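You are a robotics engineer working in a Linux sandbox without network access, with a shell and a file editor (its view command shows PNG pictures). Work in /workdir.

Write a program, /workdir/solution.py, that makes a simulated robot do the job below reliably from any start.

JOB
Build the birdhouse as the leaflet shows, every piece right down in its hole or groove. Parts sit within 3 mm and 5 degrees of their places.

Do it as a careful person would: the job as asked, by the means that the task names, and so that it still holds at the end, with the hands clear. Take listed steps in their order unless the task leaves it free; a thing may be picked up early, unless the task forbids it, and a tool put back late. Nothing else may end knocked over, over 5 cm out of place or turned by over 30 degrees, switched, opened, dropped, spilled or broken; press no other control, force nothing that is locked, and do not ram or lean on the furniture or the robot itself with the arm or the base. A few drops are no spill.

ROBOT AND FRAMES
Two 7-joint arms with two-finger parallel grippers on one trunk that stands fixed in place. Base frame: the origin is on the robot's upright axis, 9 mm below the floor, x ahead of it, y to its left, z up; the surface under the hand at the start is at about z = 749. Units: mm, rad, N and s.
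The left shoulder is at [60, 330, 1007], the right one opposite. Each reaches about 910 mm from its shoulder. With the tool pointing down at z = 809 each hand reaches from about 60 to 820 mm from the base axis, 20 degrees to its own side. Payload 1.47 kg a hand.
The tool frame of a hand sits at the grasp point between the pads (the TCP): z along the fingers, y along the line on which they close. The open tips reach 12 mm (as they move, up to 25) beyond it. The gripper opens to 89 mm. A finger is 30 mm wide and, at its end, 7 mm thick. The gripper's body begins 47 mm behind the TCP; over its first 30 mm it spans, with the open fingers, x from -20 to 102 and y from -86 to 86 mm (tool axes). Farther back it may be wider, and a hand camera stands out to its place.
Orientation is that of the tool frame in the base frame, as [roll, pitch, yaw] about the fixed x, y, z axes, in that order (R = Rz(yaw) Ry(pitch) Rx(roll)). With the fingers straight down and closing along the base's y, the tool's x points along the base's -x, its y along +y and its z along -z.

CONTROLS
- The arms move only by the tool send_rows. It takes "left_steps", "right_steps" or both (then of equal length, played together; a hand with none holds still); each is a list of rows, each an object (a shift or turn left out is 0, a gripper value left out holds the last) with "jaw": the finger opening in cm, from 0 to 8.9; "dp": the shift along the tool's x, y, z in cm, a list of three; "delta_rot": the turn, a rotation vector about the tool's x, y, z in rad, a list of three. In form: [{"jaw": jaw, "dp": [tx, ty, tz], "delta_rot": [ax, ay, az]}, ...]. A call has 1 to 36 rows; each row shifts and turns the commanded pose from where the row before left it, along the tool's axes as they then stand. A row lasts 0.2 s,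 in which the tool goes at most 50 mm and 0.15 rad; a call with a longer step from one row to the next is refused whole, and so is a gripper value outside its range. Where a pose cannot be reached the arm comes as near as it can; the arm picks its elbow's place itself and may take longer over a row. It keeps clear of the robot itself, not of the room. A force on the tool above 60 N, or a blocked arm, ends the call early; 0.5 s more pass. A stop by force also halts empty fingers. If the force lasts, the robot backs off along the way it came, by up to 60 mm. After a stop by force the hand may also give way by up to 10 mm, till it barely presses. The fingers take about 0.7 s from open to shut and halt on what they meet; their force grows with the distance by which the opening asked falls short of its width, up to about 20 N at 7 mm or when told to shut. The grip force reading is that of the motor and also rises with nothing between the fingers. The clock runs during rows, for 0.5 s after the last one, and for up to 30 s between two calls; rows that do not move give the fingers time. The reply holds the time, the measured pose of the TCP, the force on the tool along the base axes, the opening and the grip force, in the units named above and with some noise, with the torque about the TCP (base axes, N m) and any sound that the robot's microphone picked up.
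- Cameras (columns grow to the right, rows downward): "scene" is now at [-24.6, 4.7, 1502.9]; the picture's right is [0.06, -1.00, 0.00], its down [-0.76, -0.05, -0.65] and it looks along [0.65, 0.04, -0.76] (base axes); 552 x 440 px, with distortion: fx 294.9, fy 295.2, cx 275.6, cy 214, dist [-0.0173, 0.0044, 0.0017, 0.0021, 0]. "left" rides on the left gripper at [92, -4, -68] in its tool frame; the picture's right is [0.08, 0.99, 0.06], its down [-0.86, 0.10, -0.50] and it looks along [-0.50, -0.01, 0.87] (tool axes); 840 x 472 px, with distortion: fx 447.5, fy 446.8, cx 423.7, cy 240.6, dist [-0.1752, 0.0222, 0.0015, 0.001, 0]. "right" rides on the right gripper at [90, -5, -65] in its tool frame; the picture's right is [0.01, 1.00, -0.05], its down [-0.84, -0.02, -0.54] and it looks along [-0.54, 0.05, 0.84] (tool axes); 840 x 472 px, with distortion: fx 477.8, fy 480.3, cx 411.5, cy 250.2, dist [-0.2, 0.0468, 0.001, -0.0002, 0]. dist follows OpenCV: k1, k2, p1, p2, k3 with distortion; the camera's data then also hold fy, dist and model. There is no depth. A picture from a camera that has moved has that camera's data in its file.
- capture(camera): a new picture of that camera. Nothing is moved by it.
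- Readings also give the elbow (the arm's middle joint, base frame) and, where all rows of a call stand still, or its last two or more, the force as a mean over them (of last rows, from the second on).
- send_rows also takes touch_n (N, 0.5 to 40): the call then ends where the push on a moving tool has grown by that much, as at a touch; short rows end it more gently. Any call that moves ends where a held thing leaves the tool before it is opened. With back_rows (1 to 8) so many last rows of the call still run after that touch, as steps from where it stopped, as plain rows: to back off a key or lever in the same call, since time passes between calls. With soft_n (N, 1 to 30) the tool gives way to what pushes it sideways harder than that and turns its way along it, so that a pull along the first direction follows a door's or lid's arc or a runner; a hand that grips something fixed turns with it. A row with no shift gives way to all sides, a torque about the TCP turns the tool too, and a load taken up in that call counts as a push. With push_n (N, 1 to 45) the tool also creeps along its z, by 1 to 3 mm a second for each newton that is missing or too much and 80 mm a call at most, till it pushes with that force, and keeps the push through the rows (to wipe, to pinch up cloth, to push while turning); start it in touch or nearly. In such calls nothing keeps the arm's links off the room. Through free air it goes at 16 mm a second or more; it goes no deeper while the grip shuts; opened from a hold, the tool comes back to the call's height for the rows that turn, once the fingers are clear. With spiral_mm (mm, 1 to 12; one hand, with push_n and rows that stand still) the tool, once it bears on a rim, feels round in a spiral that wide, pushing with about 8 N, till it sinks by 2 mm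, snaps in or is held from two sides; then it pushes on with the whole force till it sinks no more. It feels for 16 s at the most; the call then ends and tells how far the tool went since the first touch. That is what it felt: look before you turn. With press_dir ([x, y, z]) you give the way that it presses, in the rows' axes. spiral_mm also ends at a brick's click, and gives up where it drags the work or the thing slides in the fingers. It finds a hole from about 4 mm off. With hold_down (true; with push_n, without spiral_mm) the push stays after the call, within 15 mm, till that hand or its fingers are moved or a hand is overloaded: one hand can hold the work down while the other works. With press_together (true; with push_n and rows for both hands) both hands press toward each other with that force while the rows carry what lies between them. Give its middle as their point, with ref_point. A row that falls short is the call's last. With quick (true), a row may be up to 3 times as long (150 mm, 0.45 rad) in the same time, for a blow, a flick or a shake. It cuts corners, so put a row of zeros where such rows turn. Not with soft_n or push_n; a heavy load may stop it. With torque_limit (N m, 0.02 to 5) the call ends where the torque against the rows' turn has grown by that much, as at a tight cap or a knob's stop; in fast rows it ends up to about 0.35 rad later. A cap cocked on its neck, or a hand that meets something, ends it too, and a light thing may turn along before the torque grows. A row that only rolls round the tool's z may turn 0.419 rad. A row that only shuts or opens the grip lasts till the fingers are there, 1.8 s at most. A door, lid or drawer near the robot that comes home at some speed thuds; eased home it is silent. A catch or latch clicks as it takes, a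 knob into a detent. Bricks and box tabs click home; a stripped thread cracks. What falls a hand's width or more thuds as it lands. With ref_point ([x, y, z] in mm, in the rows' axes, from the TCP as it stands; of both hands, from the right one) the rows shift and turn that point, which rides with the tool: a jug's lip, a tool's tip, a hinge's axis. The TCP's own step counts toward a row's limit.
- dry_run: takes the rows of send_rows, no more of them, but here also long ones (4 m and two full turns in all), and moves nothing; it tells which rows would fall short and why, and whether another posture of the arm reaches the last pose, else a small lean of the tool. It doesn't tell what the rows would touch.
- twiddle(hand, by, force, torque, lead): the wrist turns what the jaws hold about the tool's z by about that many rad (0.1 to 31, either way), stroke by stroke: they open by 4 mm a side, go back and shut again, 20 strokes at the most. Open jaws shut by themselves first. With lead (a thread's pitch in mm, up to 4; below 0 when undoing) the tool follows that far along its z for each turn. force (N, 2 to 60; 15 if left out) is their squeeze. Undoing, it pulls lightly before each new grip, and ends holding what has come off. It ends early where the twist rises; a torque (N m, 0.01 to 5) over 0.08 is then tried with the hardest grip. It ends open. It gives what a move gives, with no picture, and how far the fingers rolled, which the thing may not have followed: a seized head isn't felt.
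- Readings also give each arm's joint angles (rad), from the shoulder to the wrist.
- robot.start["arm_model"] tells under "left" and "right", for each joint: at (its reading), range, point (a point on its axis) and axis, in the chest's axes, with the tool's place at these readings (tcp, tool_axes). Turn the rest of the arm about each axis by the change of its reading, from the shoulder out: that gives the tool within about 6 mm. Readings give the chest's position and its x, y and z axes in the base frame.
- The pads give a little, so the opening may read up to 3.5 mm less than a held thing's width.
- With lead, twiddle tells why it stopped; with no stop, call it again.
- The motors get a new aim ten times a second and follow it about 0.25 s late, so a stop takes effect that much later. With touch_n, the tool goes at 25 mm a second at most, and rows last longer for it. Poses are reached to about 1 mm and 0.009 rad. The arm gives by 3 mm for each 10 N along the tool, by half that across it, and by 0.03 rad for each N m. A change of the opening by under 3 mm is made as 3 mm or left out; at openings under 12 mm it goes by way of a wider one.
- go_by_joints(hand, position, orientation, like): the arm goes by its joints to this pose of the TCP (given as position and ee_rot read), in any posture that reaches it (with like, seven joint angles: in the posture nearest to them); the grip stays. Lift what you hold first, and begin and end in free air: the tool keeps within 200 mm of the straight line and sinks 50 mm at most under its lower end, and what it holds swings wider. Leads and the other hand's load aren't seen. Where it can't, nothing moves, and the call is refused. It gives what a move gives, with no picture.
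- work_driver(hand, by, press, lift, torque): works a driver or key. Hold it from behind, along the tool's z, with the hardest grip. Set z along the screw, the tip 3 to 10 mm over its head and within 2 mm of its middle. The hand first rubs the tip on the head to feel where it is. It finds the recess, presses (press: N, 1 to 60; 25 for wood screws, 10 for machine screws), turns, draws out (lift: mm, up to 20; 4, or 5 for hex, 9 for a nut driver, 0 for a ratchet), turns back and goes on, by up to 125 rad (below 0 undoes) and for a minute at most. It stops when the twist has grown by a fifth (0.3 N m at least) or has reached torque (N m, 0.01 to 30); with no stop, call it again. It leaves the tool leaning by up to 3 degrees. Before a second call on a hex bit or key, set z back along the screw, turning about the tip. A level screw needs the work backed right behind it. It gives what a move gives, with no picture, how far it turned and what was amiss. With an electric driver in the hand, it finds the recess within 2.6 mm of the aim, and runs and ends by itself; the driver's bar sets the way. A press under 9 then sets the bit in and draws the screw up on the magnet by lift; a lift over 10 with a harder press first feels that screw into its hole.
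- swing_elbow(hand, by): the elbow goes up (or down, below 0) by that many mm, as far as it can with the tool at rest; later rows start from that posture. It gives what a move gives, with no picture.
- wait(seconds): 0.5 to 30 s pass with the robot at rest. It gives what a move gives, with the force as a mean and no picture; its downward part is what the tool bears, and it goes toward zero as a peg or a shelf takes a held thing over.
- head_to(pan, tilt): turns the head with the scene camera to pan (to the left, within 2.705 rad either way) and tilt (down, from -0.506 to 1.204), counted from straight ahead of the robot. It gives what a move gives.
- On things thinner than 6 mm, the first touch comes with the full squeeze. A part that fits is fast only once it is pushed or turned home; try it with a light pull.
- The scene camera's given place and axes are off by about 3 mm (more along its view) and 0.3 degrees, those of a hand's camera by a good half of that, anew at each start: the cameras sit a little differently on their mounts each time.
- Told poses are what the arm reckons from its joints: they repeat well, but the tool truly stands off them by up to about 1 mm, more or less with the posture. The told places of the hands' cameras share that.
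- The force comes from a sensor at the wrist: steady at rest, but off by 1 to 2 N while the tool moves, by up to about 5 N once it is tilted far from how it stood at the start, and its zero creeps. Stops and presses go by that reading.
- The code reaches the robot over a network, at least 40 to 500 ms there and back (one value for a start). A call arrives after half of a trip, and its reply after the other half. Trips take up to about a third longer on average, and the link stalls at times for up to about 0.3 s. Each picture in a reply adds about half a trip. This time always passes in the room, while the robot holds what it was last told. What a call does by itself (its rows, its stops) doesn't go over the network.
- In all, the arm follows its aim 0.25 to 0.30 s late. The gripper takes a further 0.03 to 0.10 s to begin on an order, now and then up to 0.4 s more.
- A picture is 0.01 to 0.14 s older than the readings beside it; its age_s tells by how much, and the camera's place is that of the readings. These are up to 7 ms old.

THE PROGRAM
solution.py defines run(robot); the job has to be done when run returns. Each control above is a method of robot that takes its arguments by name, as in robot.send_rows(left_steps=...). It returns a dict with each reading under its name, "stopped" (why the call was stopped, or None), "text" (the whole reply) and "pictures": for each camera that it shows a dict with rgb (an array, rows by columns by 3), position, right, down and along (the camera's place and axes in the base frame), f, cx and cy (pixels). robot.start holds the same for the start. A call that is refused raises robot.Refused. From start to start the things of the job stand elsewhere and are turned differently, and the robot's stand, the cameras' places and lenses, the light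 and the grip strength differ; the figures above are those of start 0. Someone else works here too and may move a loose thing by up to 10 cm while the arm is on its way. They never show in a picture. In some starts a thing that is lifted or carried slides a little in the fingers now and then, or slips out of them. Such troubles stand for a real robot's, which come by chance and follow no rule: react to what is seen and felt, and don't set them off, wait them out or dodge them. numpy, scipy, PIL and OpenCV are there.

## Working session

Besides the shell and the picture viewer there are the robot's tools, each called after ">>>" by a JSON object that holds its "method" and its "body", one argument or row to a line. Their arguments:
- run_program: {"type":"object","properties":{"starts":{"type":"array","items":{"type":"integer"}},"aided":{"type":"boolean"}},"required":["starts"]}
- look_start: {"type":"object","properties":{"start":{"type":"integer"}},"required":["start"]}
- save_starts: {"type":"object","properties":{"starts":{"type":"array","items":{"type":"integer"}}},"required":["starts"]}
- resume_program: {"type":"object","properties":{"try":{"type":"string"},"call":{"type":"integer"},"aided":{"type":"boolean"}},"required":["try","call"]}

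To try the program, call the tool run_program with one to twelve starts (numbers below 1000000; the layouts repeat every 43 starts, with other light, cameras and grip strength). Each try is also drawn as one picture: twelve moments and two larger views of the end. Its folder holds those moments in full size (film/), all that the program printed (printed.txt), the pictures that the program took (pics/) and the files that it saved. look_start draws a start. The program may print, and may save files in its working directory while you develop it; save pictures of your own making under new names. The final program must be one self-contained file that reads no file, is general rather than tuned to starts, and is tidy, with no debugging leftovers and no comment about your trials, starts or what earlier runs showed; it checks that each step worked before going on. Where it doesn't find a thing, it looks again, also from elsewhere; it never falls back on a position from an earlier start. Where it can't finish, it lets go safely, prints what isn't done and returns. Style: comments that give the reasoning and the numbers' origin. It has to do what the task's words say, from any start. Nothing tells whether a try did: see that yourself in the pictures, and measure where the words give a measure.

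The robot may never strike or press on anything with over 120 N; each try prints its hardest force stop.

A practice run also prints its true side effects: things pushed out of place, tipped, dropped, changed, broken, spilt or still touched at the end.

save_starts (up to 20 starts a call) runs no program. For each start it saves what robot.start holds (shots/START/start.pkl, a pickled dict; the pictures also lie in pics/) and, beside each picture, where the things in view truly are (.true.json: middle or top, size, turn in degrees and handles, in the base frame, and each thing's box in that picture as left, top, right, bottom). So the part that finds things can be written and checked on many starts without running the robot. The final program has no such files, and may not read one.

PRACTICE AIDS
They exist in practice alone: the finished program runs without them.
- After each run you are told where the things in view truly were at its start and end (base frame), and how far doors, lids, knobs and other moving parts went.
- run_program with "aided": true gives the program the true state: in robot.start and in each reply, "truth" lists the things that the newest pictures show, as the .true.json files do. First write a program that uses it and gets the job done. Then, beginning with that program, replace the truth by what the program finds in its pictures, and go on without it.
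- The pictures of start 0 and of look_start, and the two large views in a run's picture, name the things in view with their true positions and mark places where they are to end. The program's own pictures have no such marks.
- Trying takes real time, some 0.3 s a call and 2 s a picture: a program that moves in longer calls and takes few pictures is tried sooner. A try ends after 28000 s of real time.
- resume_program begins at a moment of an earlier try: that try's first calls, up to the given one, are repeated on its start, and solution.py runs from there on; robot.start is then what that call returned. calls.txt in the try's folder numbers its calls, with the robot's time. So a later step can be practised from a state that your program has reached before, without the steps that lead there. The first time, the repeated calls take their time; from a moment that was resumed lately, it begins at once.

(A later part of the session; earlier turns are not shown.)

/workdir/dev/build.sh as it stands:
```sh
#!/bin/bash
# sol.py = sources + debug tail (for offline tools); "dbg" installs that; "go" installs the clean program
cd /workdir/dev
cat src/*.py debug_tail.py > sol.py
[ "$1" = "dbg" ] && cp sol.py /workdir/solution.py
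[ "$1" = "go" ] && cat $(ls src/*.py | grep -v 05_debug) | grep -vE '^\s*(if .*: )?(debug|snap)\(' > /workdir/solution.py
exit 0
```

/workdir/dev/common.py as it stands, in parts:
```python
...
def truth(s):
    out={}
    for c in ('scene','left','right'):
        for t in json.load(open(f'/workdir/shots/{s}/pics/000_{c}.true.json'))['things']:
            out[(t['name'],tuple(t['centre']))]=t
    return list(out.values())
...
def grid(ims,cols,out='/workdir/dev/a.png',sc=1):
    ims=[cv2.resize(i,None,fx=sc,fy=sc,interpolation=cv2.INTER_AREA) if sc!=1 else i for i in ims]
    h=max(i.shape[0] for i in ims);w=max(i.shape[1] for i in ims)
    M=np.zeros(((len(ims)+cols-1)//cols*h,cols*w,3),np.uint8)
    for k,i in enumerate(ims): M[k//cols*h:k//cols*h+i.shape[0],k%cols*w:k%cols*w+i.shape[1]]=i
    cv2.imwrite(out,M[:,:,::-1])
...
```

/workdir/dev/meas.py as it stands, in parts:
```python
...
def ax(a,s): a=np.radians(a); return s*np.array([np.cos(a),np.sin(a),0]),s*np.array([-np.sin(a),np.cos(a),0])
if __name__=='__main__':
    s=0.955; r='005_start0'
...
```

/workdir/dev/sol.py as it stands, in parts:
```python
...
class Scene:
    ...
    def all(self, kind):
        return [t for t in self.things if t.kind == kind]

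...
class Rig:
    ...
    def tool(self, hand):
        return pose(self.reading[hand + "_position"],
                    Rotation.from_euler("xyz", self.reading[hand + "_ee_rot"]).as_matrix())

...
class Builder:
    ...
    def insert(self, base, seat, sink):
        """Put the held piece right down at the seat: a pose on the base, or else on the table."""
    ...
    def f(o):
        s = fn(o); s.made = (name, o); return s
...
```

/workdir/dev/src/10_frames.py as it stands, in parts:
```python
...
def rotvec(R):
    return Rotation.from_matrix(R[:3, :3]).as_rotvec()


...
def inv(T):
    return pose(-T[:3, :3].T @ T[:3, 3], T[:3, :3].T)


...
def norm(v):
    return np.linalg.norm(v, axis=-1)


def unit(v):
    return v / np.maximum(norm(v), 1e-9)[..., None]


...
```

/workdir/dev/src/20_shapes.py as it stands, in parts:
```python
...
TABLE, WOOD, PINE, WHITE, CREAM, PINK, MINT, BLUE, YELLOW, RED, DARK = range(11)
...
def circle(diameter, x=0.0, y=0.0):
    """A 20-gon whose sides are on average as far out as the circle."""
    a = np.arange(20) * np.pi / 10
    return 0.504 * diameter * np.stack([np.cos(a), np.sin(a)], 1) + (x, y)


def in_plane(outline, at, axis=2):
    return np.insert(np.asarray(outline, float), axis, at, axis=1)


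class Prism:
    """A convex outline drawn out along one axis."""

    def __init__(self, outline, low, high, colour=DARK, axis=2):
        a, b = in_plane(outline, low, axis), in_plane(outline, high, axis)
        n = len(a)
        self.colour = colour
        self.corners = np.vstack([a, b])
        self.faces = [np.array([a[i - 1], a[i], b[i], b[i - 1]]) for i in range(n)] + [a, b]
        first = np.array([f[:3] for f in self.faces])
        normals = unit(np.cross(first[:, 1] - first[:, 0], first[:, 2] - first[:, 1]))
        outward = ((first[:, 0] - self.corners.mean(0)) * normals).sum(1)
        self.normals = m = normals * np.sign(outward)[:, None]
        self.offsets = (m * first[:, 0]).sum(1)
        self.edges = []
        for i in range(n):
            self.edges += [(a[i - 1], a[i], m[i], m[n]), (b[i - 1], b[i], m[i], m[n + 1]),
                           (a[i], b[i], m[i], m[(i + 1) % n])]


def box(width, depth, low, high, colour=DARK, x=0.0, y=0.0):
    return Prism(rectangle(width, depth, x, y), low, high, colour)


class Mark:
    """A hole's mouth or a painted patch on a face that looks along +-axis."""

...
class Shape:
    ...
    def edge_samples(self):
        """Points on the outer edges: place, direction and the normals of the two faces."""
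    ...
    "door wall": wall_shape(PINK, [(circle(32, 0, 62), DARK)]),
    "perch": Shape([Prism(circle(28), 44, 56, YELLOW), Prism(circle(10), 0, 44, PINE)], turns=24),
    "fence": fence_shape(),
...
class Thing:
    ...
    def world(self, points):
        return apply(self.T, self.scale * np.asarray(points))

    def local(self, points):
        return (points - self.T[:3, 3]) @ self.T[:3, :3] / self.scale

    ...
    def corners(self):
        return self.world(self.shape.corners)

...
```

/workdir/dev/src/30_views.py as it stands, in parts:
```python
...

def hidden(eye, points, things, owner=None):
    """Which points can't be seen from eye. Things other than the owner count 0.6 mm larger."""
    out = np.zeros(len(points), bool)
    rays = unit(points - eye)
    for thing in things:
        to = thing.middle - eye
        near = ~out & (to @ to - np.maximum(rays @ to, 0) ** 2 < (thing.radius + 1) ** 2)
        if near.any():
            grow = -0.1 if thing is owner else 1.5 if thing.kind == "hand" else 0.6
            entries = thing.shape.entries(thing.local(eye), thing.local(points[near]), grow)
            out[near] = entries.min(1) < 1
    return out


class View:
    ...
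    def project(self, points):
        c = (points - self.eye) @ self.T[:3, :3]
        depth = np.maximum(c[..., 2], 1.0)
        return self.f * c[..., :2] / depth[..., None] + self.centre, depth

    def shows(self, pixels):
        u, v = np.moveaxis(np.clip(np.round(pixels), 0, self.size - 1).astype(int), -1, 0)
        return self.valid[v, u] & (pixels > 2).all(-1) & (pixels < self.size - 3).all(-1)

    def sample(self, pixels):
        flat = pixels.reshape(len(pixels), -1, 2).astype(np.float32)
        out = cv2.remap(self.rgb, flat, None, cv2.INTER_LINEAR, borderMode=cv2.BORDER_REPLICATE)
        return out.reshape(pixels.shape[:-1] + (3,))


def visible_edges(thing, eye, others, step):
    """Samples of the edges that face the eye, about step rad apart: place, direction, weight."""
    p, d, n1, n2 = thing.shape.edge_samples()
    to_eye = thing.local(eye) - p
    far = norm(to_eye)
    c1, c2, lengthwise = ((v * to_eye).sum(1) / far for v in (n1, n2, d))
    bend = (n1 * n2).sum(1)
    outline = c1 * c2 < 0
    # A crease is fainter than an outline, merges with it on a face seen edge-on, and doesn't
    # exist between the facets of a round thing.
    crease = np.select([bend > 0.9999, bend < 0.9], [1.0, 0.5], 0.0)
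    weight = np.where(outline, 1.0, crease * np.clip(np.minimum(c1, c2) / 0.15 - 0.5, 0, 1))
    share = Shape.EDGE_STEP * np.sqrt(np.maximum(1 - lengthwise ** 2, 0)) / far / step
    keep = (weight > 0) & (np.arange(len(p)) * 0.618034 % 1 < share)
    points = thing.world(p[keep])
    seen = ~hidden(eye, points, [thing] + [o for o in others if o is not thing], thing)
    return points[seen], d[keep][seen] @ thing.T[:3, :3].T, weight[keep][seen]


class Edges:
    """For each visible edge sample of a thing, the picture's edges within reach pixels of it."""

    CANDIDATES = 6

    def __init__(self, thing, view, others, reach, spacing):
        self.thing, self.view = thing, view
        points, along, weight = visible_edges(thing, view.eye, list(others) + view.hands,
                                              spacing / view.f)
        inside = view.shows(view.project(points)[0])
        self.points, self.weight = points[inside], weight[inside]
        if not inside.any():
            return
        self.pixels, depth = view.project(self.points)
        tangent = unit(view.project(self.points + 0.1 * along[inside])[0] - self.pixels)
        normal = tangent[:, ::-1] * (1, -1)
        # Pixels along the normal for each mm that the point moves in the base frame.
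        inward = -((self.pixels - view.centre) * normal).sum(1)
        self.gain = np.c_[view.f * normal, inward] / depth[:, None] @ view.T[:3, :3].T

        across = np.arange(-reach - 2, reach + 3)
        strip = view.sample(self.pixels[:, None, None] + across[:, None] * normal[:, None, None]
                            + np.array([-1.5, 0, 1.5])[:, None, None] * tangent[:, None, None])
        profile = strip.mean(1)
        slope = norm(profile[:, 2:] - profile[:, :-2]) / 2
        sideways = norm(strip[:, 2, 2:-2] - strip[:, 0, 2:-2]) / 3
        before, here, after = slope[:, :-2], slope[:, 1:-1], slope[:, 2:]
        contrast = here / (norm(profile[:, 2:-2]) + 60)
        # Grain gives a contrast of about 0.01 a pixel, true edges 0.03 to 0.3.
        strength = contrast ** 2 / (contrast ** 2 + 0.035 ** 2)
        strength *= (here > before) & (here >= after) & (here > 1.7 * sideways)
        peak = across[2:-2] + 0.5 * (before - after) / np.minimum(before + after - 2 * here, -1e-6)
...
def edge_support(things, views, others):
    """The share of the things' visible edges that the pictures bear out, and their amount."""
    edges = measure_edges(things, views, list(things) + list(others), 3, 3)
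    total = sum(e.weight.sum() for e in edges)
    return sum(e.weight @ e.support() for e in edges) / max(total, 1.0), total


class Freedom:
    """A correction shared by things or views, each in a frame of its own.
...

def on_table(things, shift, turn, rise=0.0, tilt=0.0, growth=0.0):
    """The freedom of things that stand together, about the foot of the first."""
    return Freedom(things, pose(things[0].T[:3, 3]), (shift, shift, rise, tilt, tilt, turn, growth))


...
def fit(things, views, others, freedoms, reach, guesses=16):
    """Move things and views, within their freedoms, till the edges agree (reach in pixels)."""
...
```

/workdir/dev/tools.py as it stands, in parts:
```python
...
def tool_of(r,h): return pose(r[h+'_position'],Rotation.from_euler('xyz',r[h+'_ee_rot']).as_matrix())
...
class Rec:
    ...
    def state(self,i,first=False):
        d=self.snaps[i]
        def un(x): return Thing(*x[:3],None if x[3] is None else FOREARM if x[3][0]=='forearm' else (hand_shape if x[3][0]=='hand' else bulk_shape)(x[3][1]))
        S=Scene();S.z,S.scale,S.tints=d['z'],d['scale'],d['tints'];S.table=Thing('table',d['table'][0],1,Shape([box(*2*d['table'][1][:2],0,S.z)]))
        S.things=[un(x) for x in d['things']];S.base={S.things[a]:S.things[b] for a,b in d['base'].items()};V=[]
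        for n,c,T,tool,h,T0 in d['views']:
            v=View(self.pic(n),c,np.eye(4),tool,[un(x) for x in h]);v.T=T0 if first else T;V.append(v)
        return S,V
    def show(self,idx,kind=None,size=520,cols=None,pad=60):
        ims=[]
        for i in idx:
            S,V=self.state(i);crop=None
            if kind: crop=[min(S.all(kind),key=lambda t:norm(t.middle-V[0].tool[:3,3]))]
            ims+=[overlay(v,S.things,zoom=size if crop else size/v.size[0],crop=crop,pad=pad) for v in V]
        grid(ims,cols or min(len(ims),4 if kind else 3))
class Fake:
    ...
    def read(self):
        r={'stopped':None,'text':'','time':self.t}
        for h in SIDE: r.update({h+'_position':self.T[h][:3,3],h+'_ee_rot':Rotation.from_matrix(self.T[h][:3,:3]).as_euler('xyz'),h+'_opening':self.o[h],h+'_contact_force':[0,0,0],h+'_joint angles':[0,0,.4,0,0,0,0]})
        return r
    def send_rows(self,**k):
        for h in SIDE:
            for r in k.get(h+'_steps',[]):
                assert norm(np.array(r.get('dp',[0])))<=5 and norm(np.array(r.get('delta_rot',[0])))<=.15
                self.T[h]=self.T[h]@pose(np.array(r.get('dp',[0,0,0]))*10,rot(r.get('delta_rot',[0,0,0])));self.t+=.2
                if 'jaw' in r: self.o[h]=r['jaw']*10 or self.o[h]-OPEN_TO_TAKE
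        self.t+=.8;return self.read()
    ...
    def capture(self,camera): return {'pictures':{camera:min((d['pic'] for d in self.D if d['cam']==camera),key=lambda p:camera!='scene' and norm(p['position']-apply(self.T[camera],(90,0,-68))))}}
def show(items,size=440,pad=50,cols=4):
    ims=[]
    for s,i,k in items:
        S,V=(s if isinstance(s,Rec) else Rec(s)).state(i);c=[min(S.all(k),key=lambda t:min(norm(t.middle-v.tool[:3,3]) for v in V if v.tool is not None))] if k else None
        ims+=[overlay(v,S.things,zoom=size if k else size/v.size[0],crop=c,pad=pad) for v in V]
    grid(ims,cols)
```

```bash
cd /workdir/runs; for s in 3 5; do echo "== $s"; tail -32 012_start$s/log.txt | cut -c1-170 | grep -v '^  File\|^    [a-z_A-Z]' ; done; echo == 9;  grep -n -A100 '^perch' 012_start9/log.txt | cut -c1-170
```

```text
== 3
   check 0.589 [ 1.09 -0.19 -0.68] [-0.09 -1.63 -0.07] #56
fence (50, -87)
 plan left 3.437 width 61.575 lean -0.5 t 572.4
   track fence 0.594 107 [-0.54  0.11  0.01] #57
   track fence 0.475 184 [-0.32 -0.35 -0.3 ] #58
   grip 61.0 61.575 [-0.2, 0.5, 0.0] off [-0.43  0.16  0.85]
   measure [0.5  0.65] slid [ 0.12 -0.71  0.16] [0.47 0.72 0.05]  #59
   measure [0.51 0.64] slid [-0.28 -0.11 -0.08] [ 0.01  0.04 -0.11]  #60
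   error [-0.93 -0.45 19.15] [-0.27  0.07 -0.1 ]
   down [-0.56 -0.24  0.66] [-0.09 -0.04 -0.21] [-2.3, 2.9, 6.3] False
   measure [0.38 0.65] slid [ 0.3  -0.13 -0.82] [-1.57 -1.76  0.27]  #61
   TROUBLE the fence or its place isn't seen where it should be
Traceback (most recent call last):
<run_path>.Trouble: the fence or its place isn't seen where it should be

== 5
   measure [0.71 0.78] slid [-0.1  -0.71 -0.42] [-0.07 -0.09  0.11]  #22
   error [-0.24  0.2  16.72] [-0.05 -0.06 -0.21]
   down [0.31 0.71 1.12] [ 0.02  0.04 -0.19] [-2.3, -1.9, 5.4] False
   measure [0.73 0.8 ] slid [-0.16  0.16 -0.37] [ 0.01 -0.07  0.25]  #23
   seen [0.28 0.65 0.83] [ 0.03 -0.03  0.06]
   check 0.672 [ 0.13  0.52 -0.15] [-0.08  0.07  0.24] #24
plain wall (0, 81)
 plan left 0.034 width 5.616 lean 0.0 t 296.4
   track plain wall 0.916 176 [-0.04  0.06 -0.  ] #25
   track plain wall 0.893 217 [-0.12 -0.05 -0.09] #26
   grip 5.5 5.616 [-0.3, 0.1, -0.1] off [0.75 0.35 0.4 ]
   measure [0.66 0.75] slid [0.44 0.92 1.15] [-0.01  0.27  0.06]  #27
   measure [0.62 0.74] slid [-0.22 -0.11 -0.4 ] [ 0.07  0.09 -0.12]  #28
   error [-0.29 -0.33 96.88] [0.04 0.29 0.02]
   down [ 0.07 -0.6   0.88] [-0.02  0.39  0.02] [-0.3, 0.0, 4.9] False
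   measure [0.79 0.76] slid [1.45 0.53 0.1 ] [ 0.87 -1.37  0.09]  #29
   seen [3.56 1.66 1.01] [ 0.85 -0.98  0.15]
   check 0.92 [3.07 1.37 0.25] [ 0.26 -0.02 -0.36] #30
Traceback (most recent call last):
<run_path>.Stuck: the plain wall isn't seated

== 9
122:perch (0, -62)
123- plan left 1.11 width 29.037 lean -0.5 t 559.6
124-   track perch 0.501 55 [ 0.24 -0.03 -0.16] #53
125-   track perch 0.589 91 [-0.05  0.06 -0.55] #54
126-   grip 28.4 29.037 [0.1, 0.1, -0.3] off [0.2  0.36 0.72]
127-   measure [0.6  0.61] slid [-1.01  0.22 -2.59] [-0.16  0.09 -0.02]  #55
128-   measure [0.53 0.61] slid [ 0.29 -0.25  0.72] [ 0.09  0.37 -0.09]  #56
129-   error [-0.08  0.03 18.95] [-0.09 -0.06  0.24]
130-   down [-0.68 -0.57 -1.95] [-0.09 -0.06  0.24] [-0.1, 0.4, -0.3] False
131-   measure [0.57 0.63] slid [0.23 0.31 0.18] [-0.05  1.69  0.07]  #57
132-   seen [-2.38 -0.25 -2.46] [-0.14  1.63  0.25]
133-   check 0.627 [-1.45 -1.21  0.29] [-0.95  2.3   0.68] #58
134-fence (50, -87)
135- plan right 3.363 width 8.296 lean -0.5 t 621.0
136-   track fence 0.669 134 [-0.66  0.21 -0.34] #59
137-   track fence 0.617 202 [ 0.06 -0.16 -0.69] #60
138-   grip 8.5 8.296 [-0.1, 0.5, 0.4] off [ 0.07 -0.57  0.95]
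139-   measure [0.57 0.63] slid [-0.21 -0.43  0.56] [-1.    0.12 -0.11]  #61
140-   measure [0.58 0.62] slid [0.22 0.01 0.06] [0.26 0.03 0.14]  #62
141-   error [-0.02  0.07 18.3 ] [-0.1   0.07  0.14]
142-   down [ 0.28 -0.24  0.85] [-0.22  0.18  0.2 ] [-2.3, -0.4, 6.4] False
143-   measure [0.53 0.67] slid [-0.06  0.32 -0.21] [ 0.09  0.08 -0.05]  #63
144-   seen [0.19 0.12 0.69] [-0.13  0.26  0.12]
145-   check 0.626 [0.24 0.47 0.08] [-0.04  0.11  0.3 ] #64
146-fence (-50, -87)
147- plan right 3.292 width 8.296 lean -0.5 t 677.5
148-   track fence 0.503 148 [0.4  0.21 0.68] #65
149-   track fence 0.491 137 [-0.42  0.09  0.06] #66
150-   grip 8.5 8.296 [0.8, -0.1, -0.6] off [ 0.11  0.13 -0.09]
151-   measure [0.63 0.65] slid [-0.73  0.39  0.94] [-0.43 -1.    0.12]  #67
152-   measure [0.66 0.65] slid [ 0.17 -0.32 -0.38] [ 0.7  -0.1  -0.27]  #68
153-   error [ 0.01  0.04 18.3 ] [-0.26 -0.13  0.05]
154-   down [0.41 0.24 1.4 ] [-0.26 -0.13  0.05] [-1.1, -1.7, 5.6] False
155-   measure [0.72 0.66] slid [-0.03  0.11  0.28] [ 0.98  0.28 -0.19]  #69
156-   seen [-0.02  1.32  1.02] [ 0.72  0.15 -0.13]
157-   check 0.712 [0.28 0.49 0.29] [-0.24 -0.41  0.44] #70
158-ceiling (0, 26)
159- plan right 0.197 width 31.111 lean 0.0 t 723.5
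160-   unwound [ 0.21  0.56 -0.79  0.88  1.41  1.76 -0.25] [-0.05  0.48 -0.25  0.89  1.1   1.62 -0.22]
161-   track ceiling 0.795 444 [-0.3   0.57  1.66] #71
162-   track ceiling 0.687 640 [-0.4  -0.06  0.29] #72
163-   grip 31.1 31.111 [-0.4, 0.2, -0.5] off [0.08 0.45 0.14]
164-   measure [0.57 0.68] slid [0.49 0.32 1.06] [0.09 0.2  0.03]  #73
165-   measure [0.56 0.68] slid [ 0.14 -0.04 -0.59] [-0.13  0.04  0.03]  #74
166-   error [-0.   -0.14 12.3 ] [ 0.38 -0.03 -0.07]
167-   down [ 0.64 -0.35  0.6 ] [-0.09  0.06 -0.18] [-0.7, 0.2, 3.7] False
168-   measure [0.59 0.69] slid [-0.05 -0.18 -0.54] [ 0.35 -0.01  0.01]  #75
169-   seen [ 0.57 -0.47  0.16] [ 0.26  0.04 -0.16]
170-   check 0.653 [ 0.25 -0.2   0.5 ] [-0.12  0.   -0.09] #76
171-roof (0, 26)
172- plan left 0.707 width 22.815 lean -0.3 t 779.2
173-   track roof 0.586 641 [-0.69 -0.49  0.8 ] #77
174-   track roof 0.536 676 [-0.03  0.14  0.52] #78
175-   grip 22.9 22.815 [0.2, 0.1, 0.2] off [ 0.13 -0.99  0.31]
176-   measure [0.66 0.66] slid [-0.53 -0.19  1.41] [-0.06  0.26 -0.14]  #79
177-   measure [0.64 0.68] slid [-0.04  0.28 -0.11] [-0.01 -0.02 -0.13]  #80
178-   error [ 0.24  0.12 28.86] [-0.03 -0.33 -0.12]
179-   down [-0.23 -0.17 -0.54] [-0.15 -0.16 -0.04] [0.7, 0.2, 2.6] False
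180-   measure [0.62 0.68] slid [ 0.23  0.24 -0.48] [0.06 0.11 0.02]  #81
181-   seen [-0.32  0.14 -1.07] [-0.09 -0.05  0.05]
182-   check 0.62 [-0.01  1.42 -1.88] [ 0.11 -0.08 -0.  ] #82
183-chimney (0, 26)
184- plan right 0.699 width 26.963 lean -0.15 t 837.9
185-   track chimney 0.507 118 [-1.17  0.36 -0.05] #83
186-   track chimney 0.618 179 [0.29 0.09 0.16] #84
187-   grip 26.8 26.963 [-0.2, 0.3, -0.6] off [0.18 0.1  0.27]
188-   measure [0.51 0.64] slid [-1.65  0.15 -0.  ] [-0.22 -1.11 -0.21]  #85
189-   measure [0.51 0.64] slid [-0.15  0.02 -1.32] [-0.14 -0.09  0.22]  #86
190-   error [ 0.39 -0.17 15.96] [0.14 0.03 0.22]
191-   down [ 0.69  0.34 -1.64] [ 0.14 -0.08  0.16] [-0.5, 0.2, 2.0] False
192-   measure [0.51 0.64] slid [-0.19  0.13  0.27] [-0.04 -0.52 -0.09]  #87
193-   seen [ 0.28  0.36 -1.6 ] [ 0.1  -0.6  -0.03]
194-   check 0.673 [ 1.28 -1.94  0.1 ] [ 0.13 -0.06 -0.03] #88
195-DONE
```

```bash
cd /workdir/dev; cat common.py; cat > /tmp/a.py <<'E'
from tools import *
show([(1,52,'perch'),(1,53,'perch'),(2,52,'perch'),(0,52,'perch')],size=480,pad=40)
E
python -c "import sys;sys.path.insert(0,'.');exec(open('/tmp/a.py').read())"
```

```text
import json,pickle,glob,numpy as np,cv2
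def truth(s):
    out={}
    for c in ('scene','left','right'):
        for t in json.load(open(f'/workdir/shots/{s}/pics/000_{c}.true.json'))['things']:
            out[(t['name'],tuple(t['centre']))]=t
    return list(out.values())
def start(s): return pickle.load(open(f'/workdir/shots/{s}/start.pkl','rb'))
def survey(s): return pickle.load(open(sorted(glob.glob(f'/workdir/runs/*_start{s}/survey.pkl'))[-1],'rb'))
def grid(ims,cols,out='/workdir/dev/a.png',sc=1):
    ims=[cv2.resize(i,None,fx=sc,fy=sc,interpolation=cv2.INTER_AREA) if sc!=1 else i for i in ims]
    h=max(i.shape[0] for i in ims);w=max(i.shape[1] for i in ims)
    M=np.zeros(((len(ims)+cols-1)//cols*h,cols*w,3),np.uint8)
    for k,i in enumerate(ims): M[k//cols*h:k//cols*h+i.shape[0],k%cols*w:k%cols*w+i.shape[1]]=i
    cv2.imwrite(out,M[:,:,::-1])
SS=[0,1,2,3,4,5,6,7,8,9,19,30]
```

View /workdir/dev/a.png

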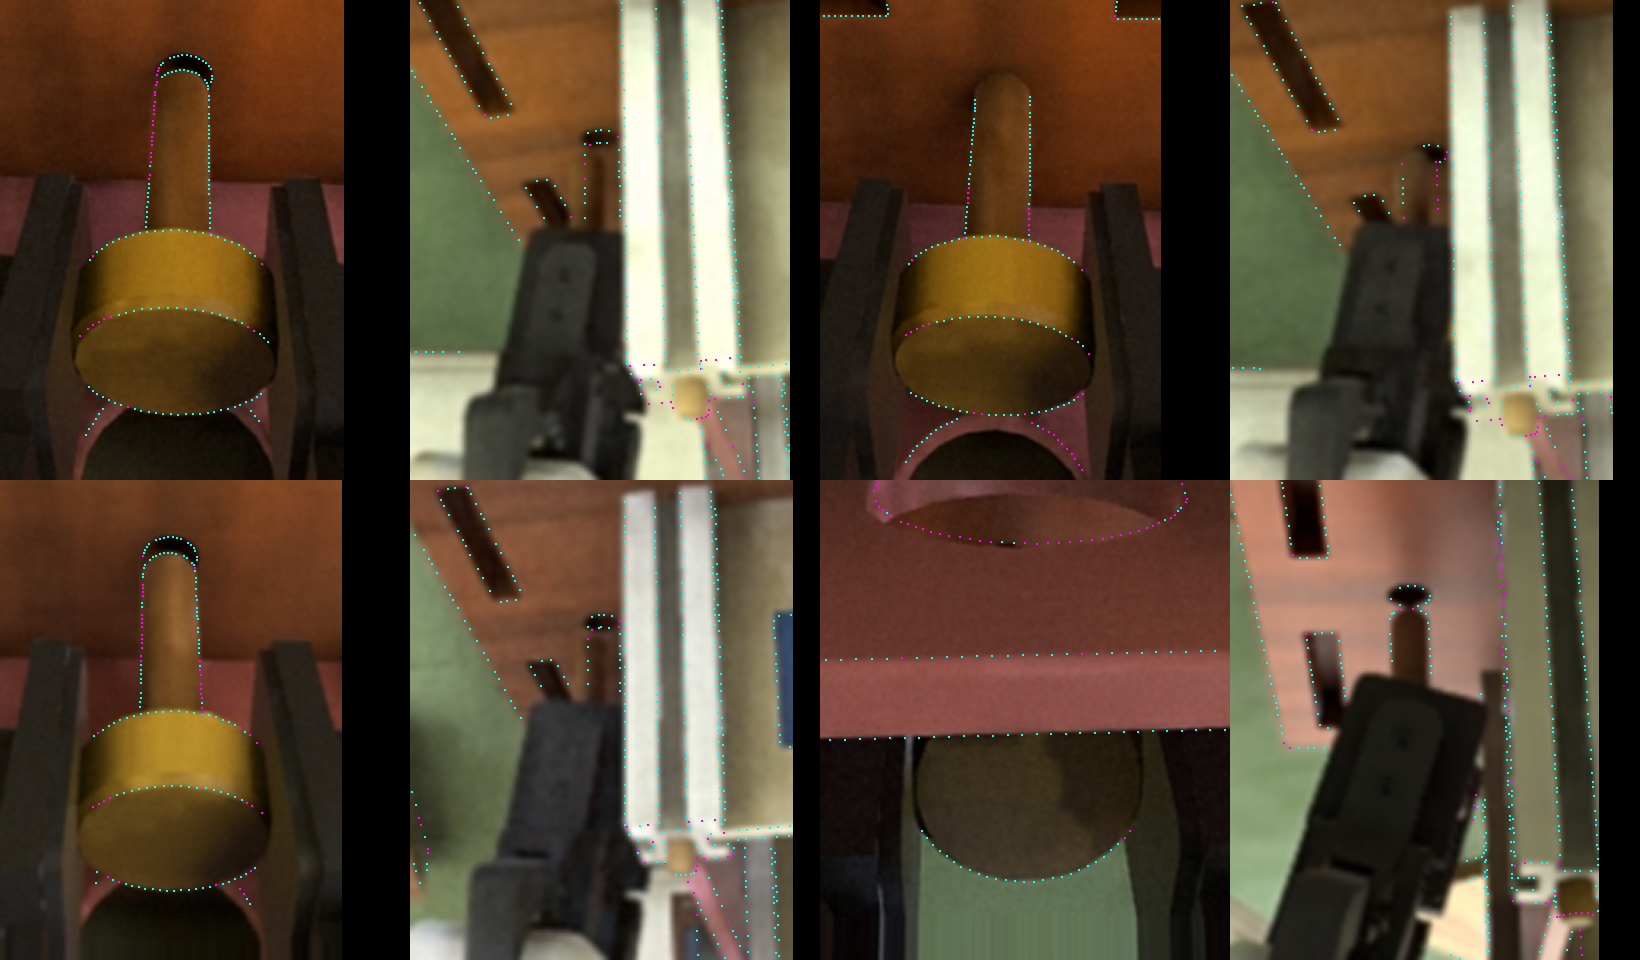

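```bash
cd /workdir/dev; cat > r.sh <<'E'
#!/bin/bash
# run python from stdin with the tools loaded
cd /workdir/dev; python -c "
from tools import *
import sys
exec(sys.stdin.read())"
E
chmod +x r.sh; ./r.sh <<'E'
show([(5,29,'plain wall'),(5,30,'plain wall'),(3,60,'fence'),(3,61,'fence')],size=480,pad=50)
E
```

```text
(no output)
```

View /workdir/dev/a.png

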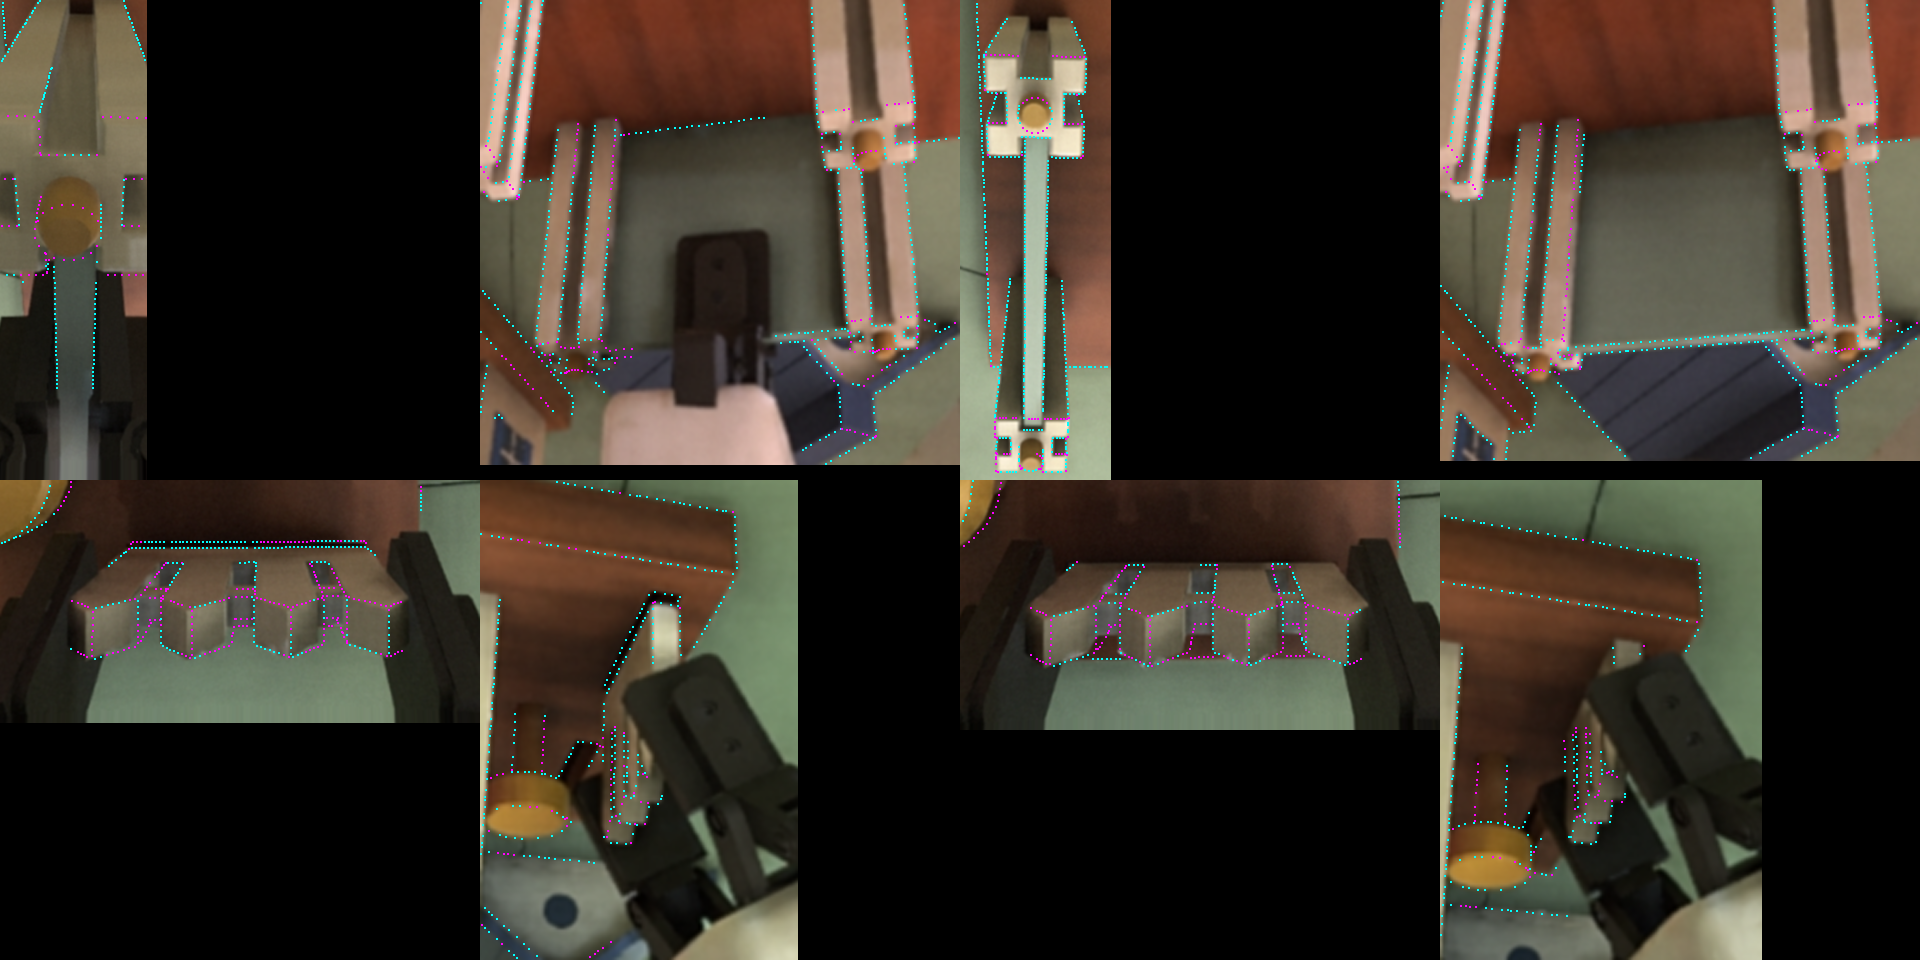

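```bash
cd /workdir/dev; ./r.sh <<'E'
for t in truth(1):
    if 'perch' in t['name'] or 'chim' in t['name'] or 'floor' in t['name']: print(t)
ims=[]
for s,i,k in [(1,52,'perch'),(2,52,'perch'),(9,56,'perch'),(3,54,'perch'),(9,86,'chimney'),(9,62,'fence')]:
    S,V=Rec(s).state(i);v=V[0];t=min(S.all(k),key=lambda t:norm(t.middle-v.tool[:3,3]))
    P=v.project(t.corners)[0];x0,y0=np.clip(P.min(0)-15,0,v.size-20).astype(int);x1,y1=np.clip(P.max(0)+15,20,v.size).astype(int)
    im=np.clip(255*(np.clip(v.rgb[y0:y1,x0:x1],0,255)/200)**.7,0,255).astype(np.uint8);z=min(600/im.shape[0],600/im.shape[1])
    ims.append(cv2.resize(im,None,fx=z,fy=z,interpolation=cv2.INTER_CUBIC))
grid(ims,3)
E
```

```text
{'name': 'birdhouse floor', 'centre': [503.0, 20.0, 760.0], 'size': [199.0, 218.0, 23.0], 'yaw': 13.0, 'tilt': 0, 'foot_top_z': [749.0, 772.0], 'box': [695, 47, 850, 313]}
{'name': 'yellow perch', 'centre': [443.0, -383.0, 778.0], 'size': [29.0, 29.0, 59.0], 'yaw': -6.0, 'tilt': 0, 'foot_top_z': [749.0, 808.0], 'box': [297, 83, 349, 135]}
{'name': 'red chimney', 'centre': [501.0, -439.0, 773.0], 'size': [27.0, 27.0, 47.0], 'yaw': -108.0, 'tilt': 0, 'foot_top_z': [749.0, 796.0], 'box': [236, 156, 288, 215]}
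```

View /workdir/dev/a.png

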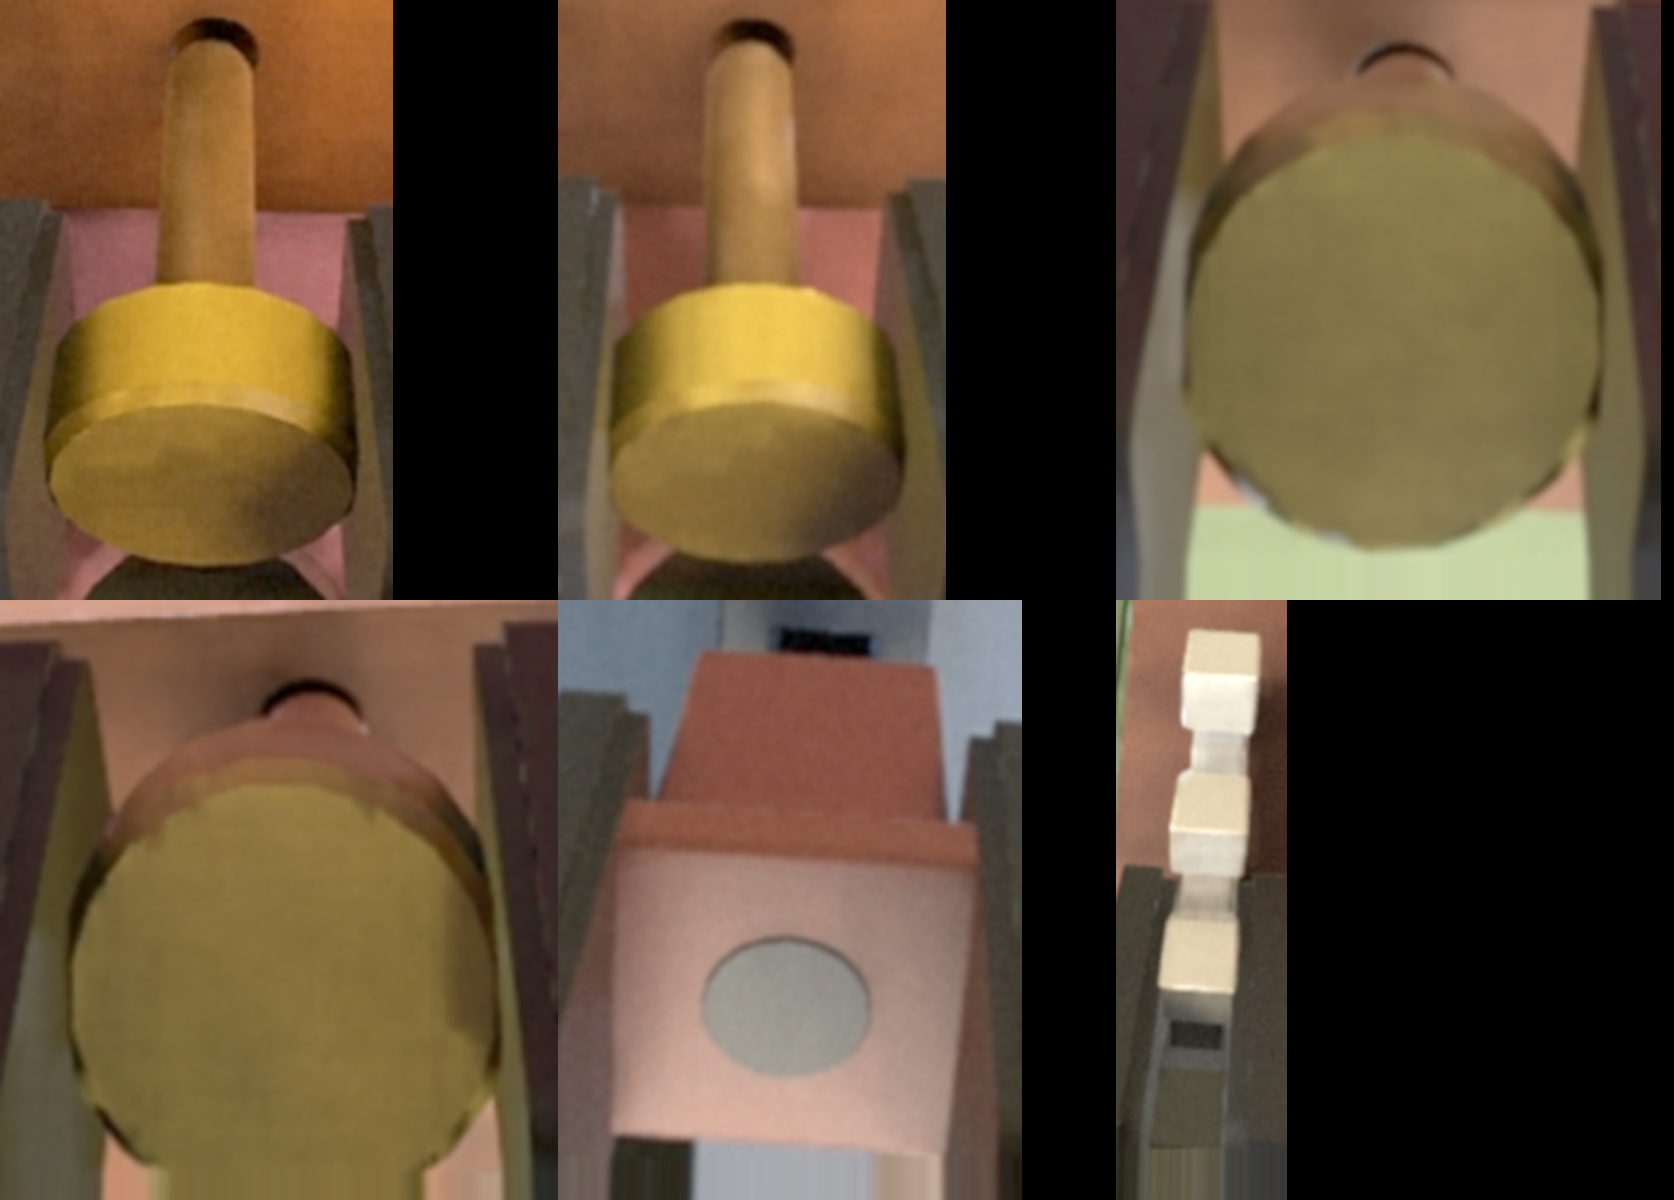

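```bash
cd /workdir/dev; cp -r src src_012; python - <<'E'
import re
p='src/20_shapes.py';s=open(p).read()
a=s.index('class Prism:');b=s.index('def box(')
s=s[:a]+'''class Prism:
    """A convex outline drawn out along one axis; a round one may have its rims bevelled."""

    def __init__(self, outline, low, high, colour=DARK, axis=2, bevel=0.0):
        rings = [in_plane(outline, at, axis) for at in (low + bevel, high - bevel)]
        if bevel:
            inner = outline - bevel * unit(outline)
            rings = [in_plane(inner, low, axis), *rings, in_plane(inner, high, axis)]
        n = len(outline)
        self.colour = colour
        self.corners = np.vstack(rings)
        self.faces = [np.array([a[i - 1], a[i], b[i], b[i - 1]])
                      for a, b in zip(rings, rings[1:]) for i in range(n)] + [rings[0], rings[-1]]
        first = np.array([f[:3] for f in self.faces])
        normals = unit(np.cross(first[:, 1] - first[:, 0], first[:, 2] - first[:, 1]))
        outward = ((first[:, 0] - self.corners.mean(0)) * normals).sum(1)
        self.normals = m = normals * np.sign(outward)[:, None]
        self.offsets = (m * first[:, 0]).sum(1)
        bands = [[m[-2]] * n, *m[:-2].reshape(-1, n, 3), [m[-1]] * n]
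        self.edges = [(a[i - 1], a[i], below[i], above[i])
                      for a, below, above in zip(rings, bands, bands[1:]) for i in range(n)]
        self.edges += [(a[i - 1], b[i - 1], band[i - 1], band[i])
                       for a, b, band in zip(rings, rings[1:], bands[1:]) for i in range(n)]


'''+s[b:]
s=s.replace('''    "perch": Shape([Prism(circle(28), 44, 56, YELLOW), Prism(circle(10), 0, 44, PINE)], turns=24),''','''    "perch": Shape([Prism(circle(28), 44, 56, YELLOW, bevel=1.2),
                    Prism(circle(10), 0, 46, PINE, bevel=0.8)], turns=24),''')
open(p,'w').write(s)

p='src/30_views.py';s=open(p).read()
s=s.replace('''def visible_edges(thing, eye, others, step):
    """Samples of the edges that face the eye, about step rad apart: place, direction, weight."""
    p, d, n1, n2 = thing.shape.edge_samples()
    to_eye = thing.local(eye) - p
''','''def visible_edges(thing, view, others, spacing):
    """Samples of the edges in sight, spacing pixels apart: place, direction, outward, weight."""
    p, d, n1, n2 = thing.shape.edge_samples()
    to_eye = thing.local(view.eye) - p
''')
a=s.index('    share = Shape.EDGE_STEP * np.sqrt');b=s.index('class Edges:')
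s=s[:a]+'''    pixel = np.maximum(far / view.f, FINEST)
    share = Shape.EDGE_STEP * np.sqrt(np.maximum(1 - lengthwise ** 2, 0)) / pixel / spacing
    keep = np.flatnonzero((weight > 0) & (np.arange(len(p)) * 0.618034 % 1 < share))
    keep = keep[view.shows(view.project(thing.world(p[keep]))[0])]
    screens = [thing] + [o for o in others if o is not thing] + view.hands
    keep = keep[~hidden(view.eye, thing.world(p[keep]), screens, thing)]
    R = thing.T[:3, :3]
    return thing.world(p[keep]), d[keep] @ R.T, unit(n1 + n2)[keep] @ R.T, weight[keep]


'''+s[b:]
a=s.index('        points, along, weight = visible_edges(');b=s.index('        profile = strip.mean(1)')
s=s[:a]+'''        self.points, along, self.outward, self.weight = visible_edges(thing, view, others, spacing)
        if not len(self.points):
            return
        self.pixels, depth = view.project(self.points)
        tangent = unit(view.project(self.points + 0.1 * along)[0] - self.pixels)
        normal = tangent[:, ::-1] * (1, -1)
        coarse = np.maximum(FINEST * view.f / depth, 1)[:, None]
        # Pixels along the normal for each mm that the point moves in the base frame.
        inward = -((self.pixels - view.centre) * normal).sum(1)
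        self.gain = np.c_[view.f * normal, inward] / depth[:, None] / coarse @ view.T[:3, :3].T

        across = np.arange(-reach - 2, reach + 3)
        normal, tangent = ((coarse * v)[:, None, None] for v in (normal, tangent))
        strip = view.sample(self.pixels[:, None, None] + across[:, None] * normal
                            + np.array([-1.5, 0, 1.5])[:, None, None] * tangent)
'''+s[b:]
s=s.replace('''

def hidden(eye''','''
FINEST = 0.4  # mm: the edges are rounded by about this, so finer pixels are taken together


def hidden(eye''',1)
s=s.replace('''def on_table(things''','''class Rounding:
    """The freedom of a thing to look a little slimmer in a view, lest it be taken to be farther."""

    used, value = [0], np.zeros(1)

    def __init__(self, thing, view):
        self.thing, self.view = thing, view

    def jacobian(self, edges):
        own = edges.thing is self.thing and edges.view is self.view
        return own * FINEST * (edges.gain * edges.outward).sum(1, keepdims=True)

    def move(self, step):
        """The shape itself stays as it is."""
        self.last = step * FINEST


def on_table(things''')
open(p,'w').write(s)
E
./build.sh; cat > t12.py <<'E'
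from tools import *
import collections
# replay the in-hand measures from the grip known at the take
def takes(R):
    out=[]
    for i,d in enumerate(R.snaps):
        if d['tag']=='track' and i+1<len(R.snaps) and R.snaps[i+1]['tag']=='measure':
            ln=[k for k,l in enumerate(R.log) if l.endswith('#%d'%i)][0]
            c=[c for c in R.calls if c[3]==ln+1 and c[0]=='send_rows'][-1];h=d['views'][0][1];tool=tool_of(c[2],h)
            S,_=R.state(i);kind=R.log[ln].split('track ')[1].split(' 0.')[0];t=min(S.all(kind),key=lambda t:norm((t.middle-tool[:3,3])[:2]))
            js=[];j=i+1
            while j<len(R.snaps) and R.snaps[j]['tag']=='measure': js.append(j);j+=1
            out.append((S.things.index(t),inv(t.T)@tool,js))
    return out
if __name__=='__main__':
  st=collections.defaultdict(list)
  for s in (0,1,2,3,5,9):
    R=Rec(s,'012')
    for n,grip,js in takes(R):
        for j in js[:2]:
            S,V=R.state(j);p=S.things[n];tool=V[0].tool;p.T=b=tool@inv(grip)
            r=Rounding(p,V[0]);fit([p],V,S.things,[Freedom([p],tool,(1,.5,1,.008,.02,.01)),r],8,6)
            sh=[edge_support([p],[v],S.things) for v in V]
            foot=(p.T[:3,3]-b[:3,3]);u=unit(tool[:3,0]*(1,1,0));foot=np.array([foot@u,foot@tool[:3,1],foot[2]])
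            st[p.kind.split()[-1]].append(np.r_[foot,np.degrees(rotvec(p.T@inv(b))@tool[:3,:3]),r.last,sh[0],sh[1]])
            if p.kind in('perch','fence','chimney'): print(s,j,p.kind,st[p.kind][-1])
  for k,v in st.items(): print(k,len(v),'\n ',np.mean(v,0),'\n ',np.std(v,0))
E
python t12.py
```

```text
0 51 perch [ 0.8   1.06  1.06 -0.19  0.27 -0.04 -0.04  0.75 46.65  0.85 18.54]
0 52 perch [ 0.84  0.98  0.75 -0.22  0.42 -0.04 -0.17  0.78 28.55  0.72 18.38]
1 51 perch [ -1.95   0.55  -1.18   0.09  -0.6   -0.05   0.23   0.61 118.47   0.29  13.  ]
1 52 perch [  0.44   0.33   0.67   0.25  -0.29  -0.06  -0.02   0.74 118.58   0.41  18.9 ]
2 51 perch [ -0.87  -0.2   -1.4    0.08  -0.17   0.     0.23   0.62 117.05   0.38  15.07]
2 52 perch [  0.44  -0.16  -0.41   0.09   0.03   0.     0.14   0.65 117.09   0.24  12.99]
3 53 perch [ 0.49  0.31 -0.16 -0.07  0.08 -0.07 -0.07  0.7  75.16  0.89 22.47]
3 54 perch [ 0.42 -0.    0.14 -0.    0.04 -0.02 -0.12  0.63 75.75  0.65 19.38]
3 59 fence [ -0.09   0.18   0.01  -0.07  -0.11  -0.15  -0.35   0.48 209.12   0.56 109.24]
3 60 fence [ -0.4    0.4   -0.07  -0.14  -0.35  -0.09  -0.32   0.51 210.01   0.66 104.94]
9 55 perch [-0.1  -0.16  0.58 -0.02 -0.02 -0.01 -0.06  0.71 87.62  0.58 19.9 ]
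9 56 perch [-0.36  0.02  0.74  0.01 -0.27  0.06  0.    0.67 89.51  0.48 19.74]
9 61 fence [ -0.94  -0.27   0.19  -0.    -1.     0.13  -0.28   0.6   87.05   0.54 147.51]
9 62 fence [ -0.88  -0.08   0.28  -0.07  -1.01   0.08  -0.23   0.61  92.56   0.58 141.88]
9 67 fence [ 0.27 -0.22  1.2  -0.07 -0.19 -0.17  0.14  0.76 51.    0.59 93.5 ]
9 68 fence [ 0.37 -0.13  0.48  0.03  0.41  0.07  0.17  0.76 51.    0.68 92.  ]
9 85 chimney [ -0.24   0.09   1.75  -0.1   -0.98  -0.05  -0.06   0.67 118.5    0.45  30.  ]
9 86 chimney [  0.19   0.14   0.89  -0.14  -0.58   0.04  -0.14   0.64 117.     0.34  29.  ]
post 48 
  [ -0.35   0.12   0.43   0.    -0.15   0.09  -0.01   0.68  97.35   0.68 113.9 ] 
  [ 0.48  0.46  0.56  0.23  0.33  0.27  0.06  0.07 22.71  0.16 29.93]
wall 42 
  [ -0.26  -0.02   0.44   0.06  -0.08   0.05  -0.03   0.83 102.98   0.67 177.49] 
  [ 0.69  0.55  0.49  0.13  0.32  0.21  0.08  0.06 15.59  0.1  35.86]
perch 10 
  [ 0.01  0.27  0.08  0.   -0.05 -0.02  0.01  0.69 87.44  0.55 17.84] 
  [ 0.83  0.44  0.81  0.13  0.28  0.04  0.13  0.06 30.19  0.22  2.97]
fence 6 
  [ -0.28  -0.02   0.35  -0.05  -0.37  -0.02  -0.14   0.62 116.79   0.6  114.85] 
  [ 0.51  0.23  0.42  0.05  0.5   0.12  0.21  0.11 67.51  0.05 22.  ]
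ceiling 2 
  [  0.34  -0.28   0.7    0.04  -0.16  -0.06   0.03   0.68 326.36   0.63 183.1 ] 
  [0.09 0.06 0.25 0.06 0.02 0.01 0.02 0.01 1.84 0.03 1.58]
roof 2 
  [ -0.94   0.12   1.37  -0.09  -0.23   0.21  -0.03   0.68 469.5    0.74 343.5 ] 
  [0.01 0.12 0.05 0.02 0.   0.06 0.01 0.01 0.5  0.01 3.5 ]
chimney 2 
  [ -0.02   0.11   1.32  -0.12  -0.78  -0.01  -0.1    0.65 117.75   0.39  29.5 ] 
  [0.22 0.03 0.43 0.02 0.2  0.05 0.04 0.02 0.75 0.06 0.5 ]
```

```bash
cd /workdir/dev; ./r.sh <<'E'
R=Rec(1,'012')
for i,c in enumerate(R.calls):
    if c[3] in (113,114): print(i,c[0],c[3],c[2].get('time'),c[2].get('stopped'),c[2].get('right_position'))
E
grep -n ' 5[4-6][0-9]\.' ../runs/012_start1/calls.txt | head -20; head -3 ../runs/012_start1/calls.txt
cat > /workdir/solution.py <<'E'
import numpy as np
from scipy.spatial.transform import Rotation
def run(robot):
    r=robot.start;R=Rotation.from_euler('xyz',r['right_ee_rot']).as_matrix()
    print(r['right_position'],r['right_ee_rot'])
    r=robot.send_rows(right_steps=[{}]*3,push_n=10,spiral_mm=6,press_dir=(R.T@[0,0,-1]).tolist())
    print(r['text']);print([k for k in r if 'left' not in k and 'right' not in k])
    r=robot.send_rows(right_steps=[{}]*3)
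    print(r['right_position'],r['right_ee_rot'],r['right_contact_force'])
    robot.capture(camera='left');robot.capture(camera='right')
    raise SystemExit
E
```

```text
322 send_rows 113 559.6 stopped in row 11 (right hand): the force on the tool changed by as much as was asked; the commanded pose now lies on the row's line, as far along as the tool got [517.9, -48.1, 832.0]
323 capture 114 None None None
324 capture 114 None None None
309:309 540.2 s send_rows
310:310 542.1 s send_rows
311:311 546.6 s send_rows
312:312 548.3 s send_rows
313:313 548.5 s capture
314:314 548.7 s capture
315:315 550.5 s send_rows
316:316 551.6 s send_rows
317:317 552.7 s send_rows
318:318 552.8 s capture
319:319 553.0 s capture
320:320 554.6 s send_rows
321:321 555.7 s send_rows
322:322 556.8 s send_rows
323:323 559.6 s send_rows
324:324 559.8 s capture
325:325 560.0 s capture
326:326 561.6 s send_rows
327:327 562.7 s send_rows
328:328 563.9 s send_rows
1 3.7 s go_by_joints
2 7.4 s go_by_joints
3 8.6 s head_to
```

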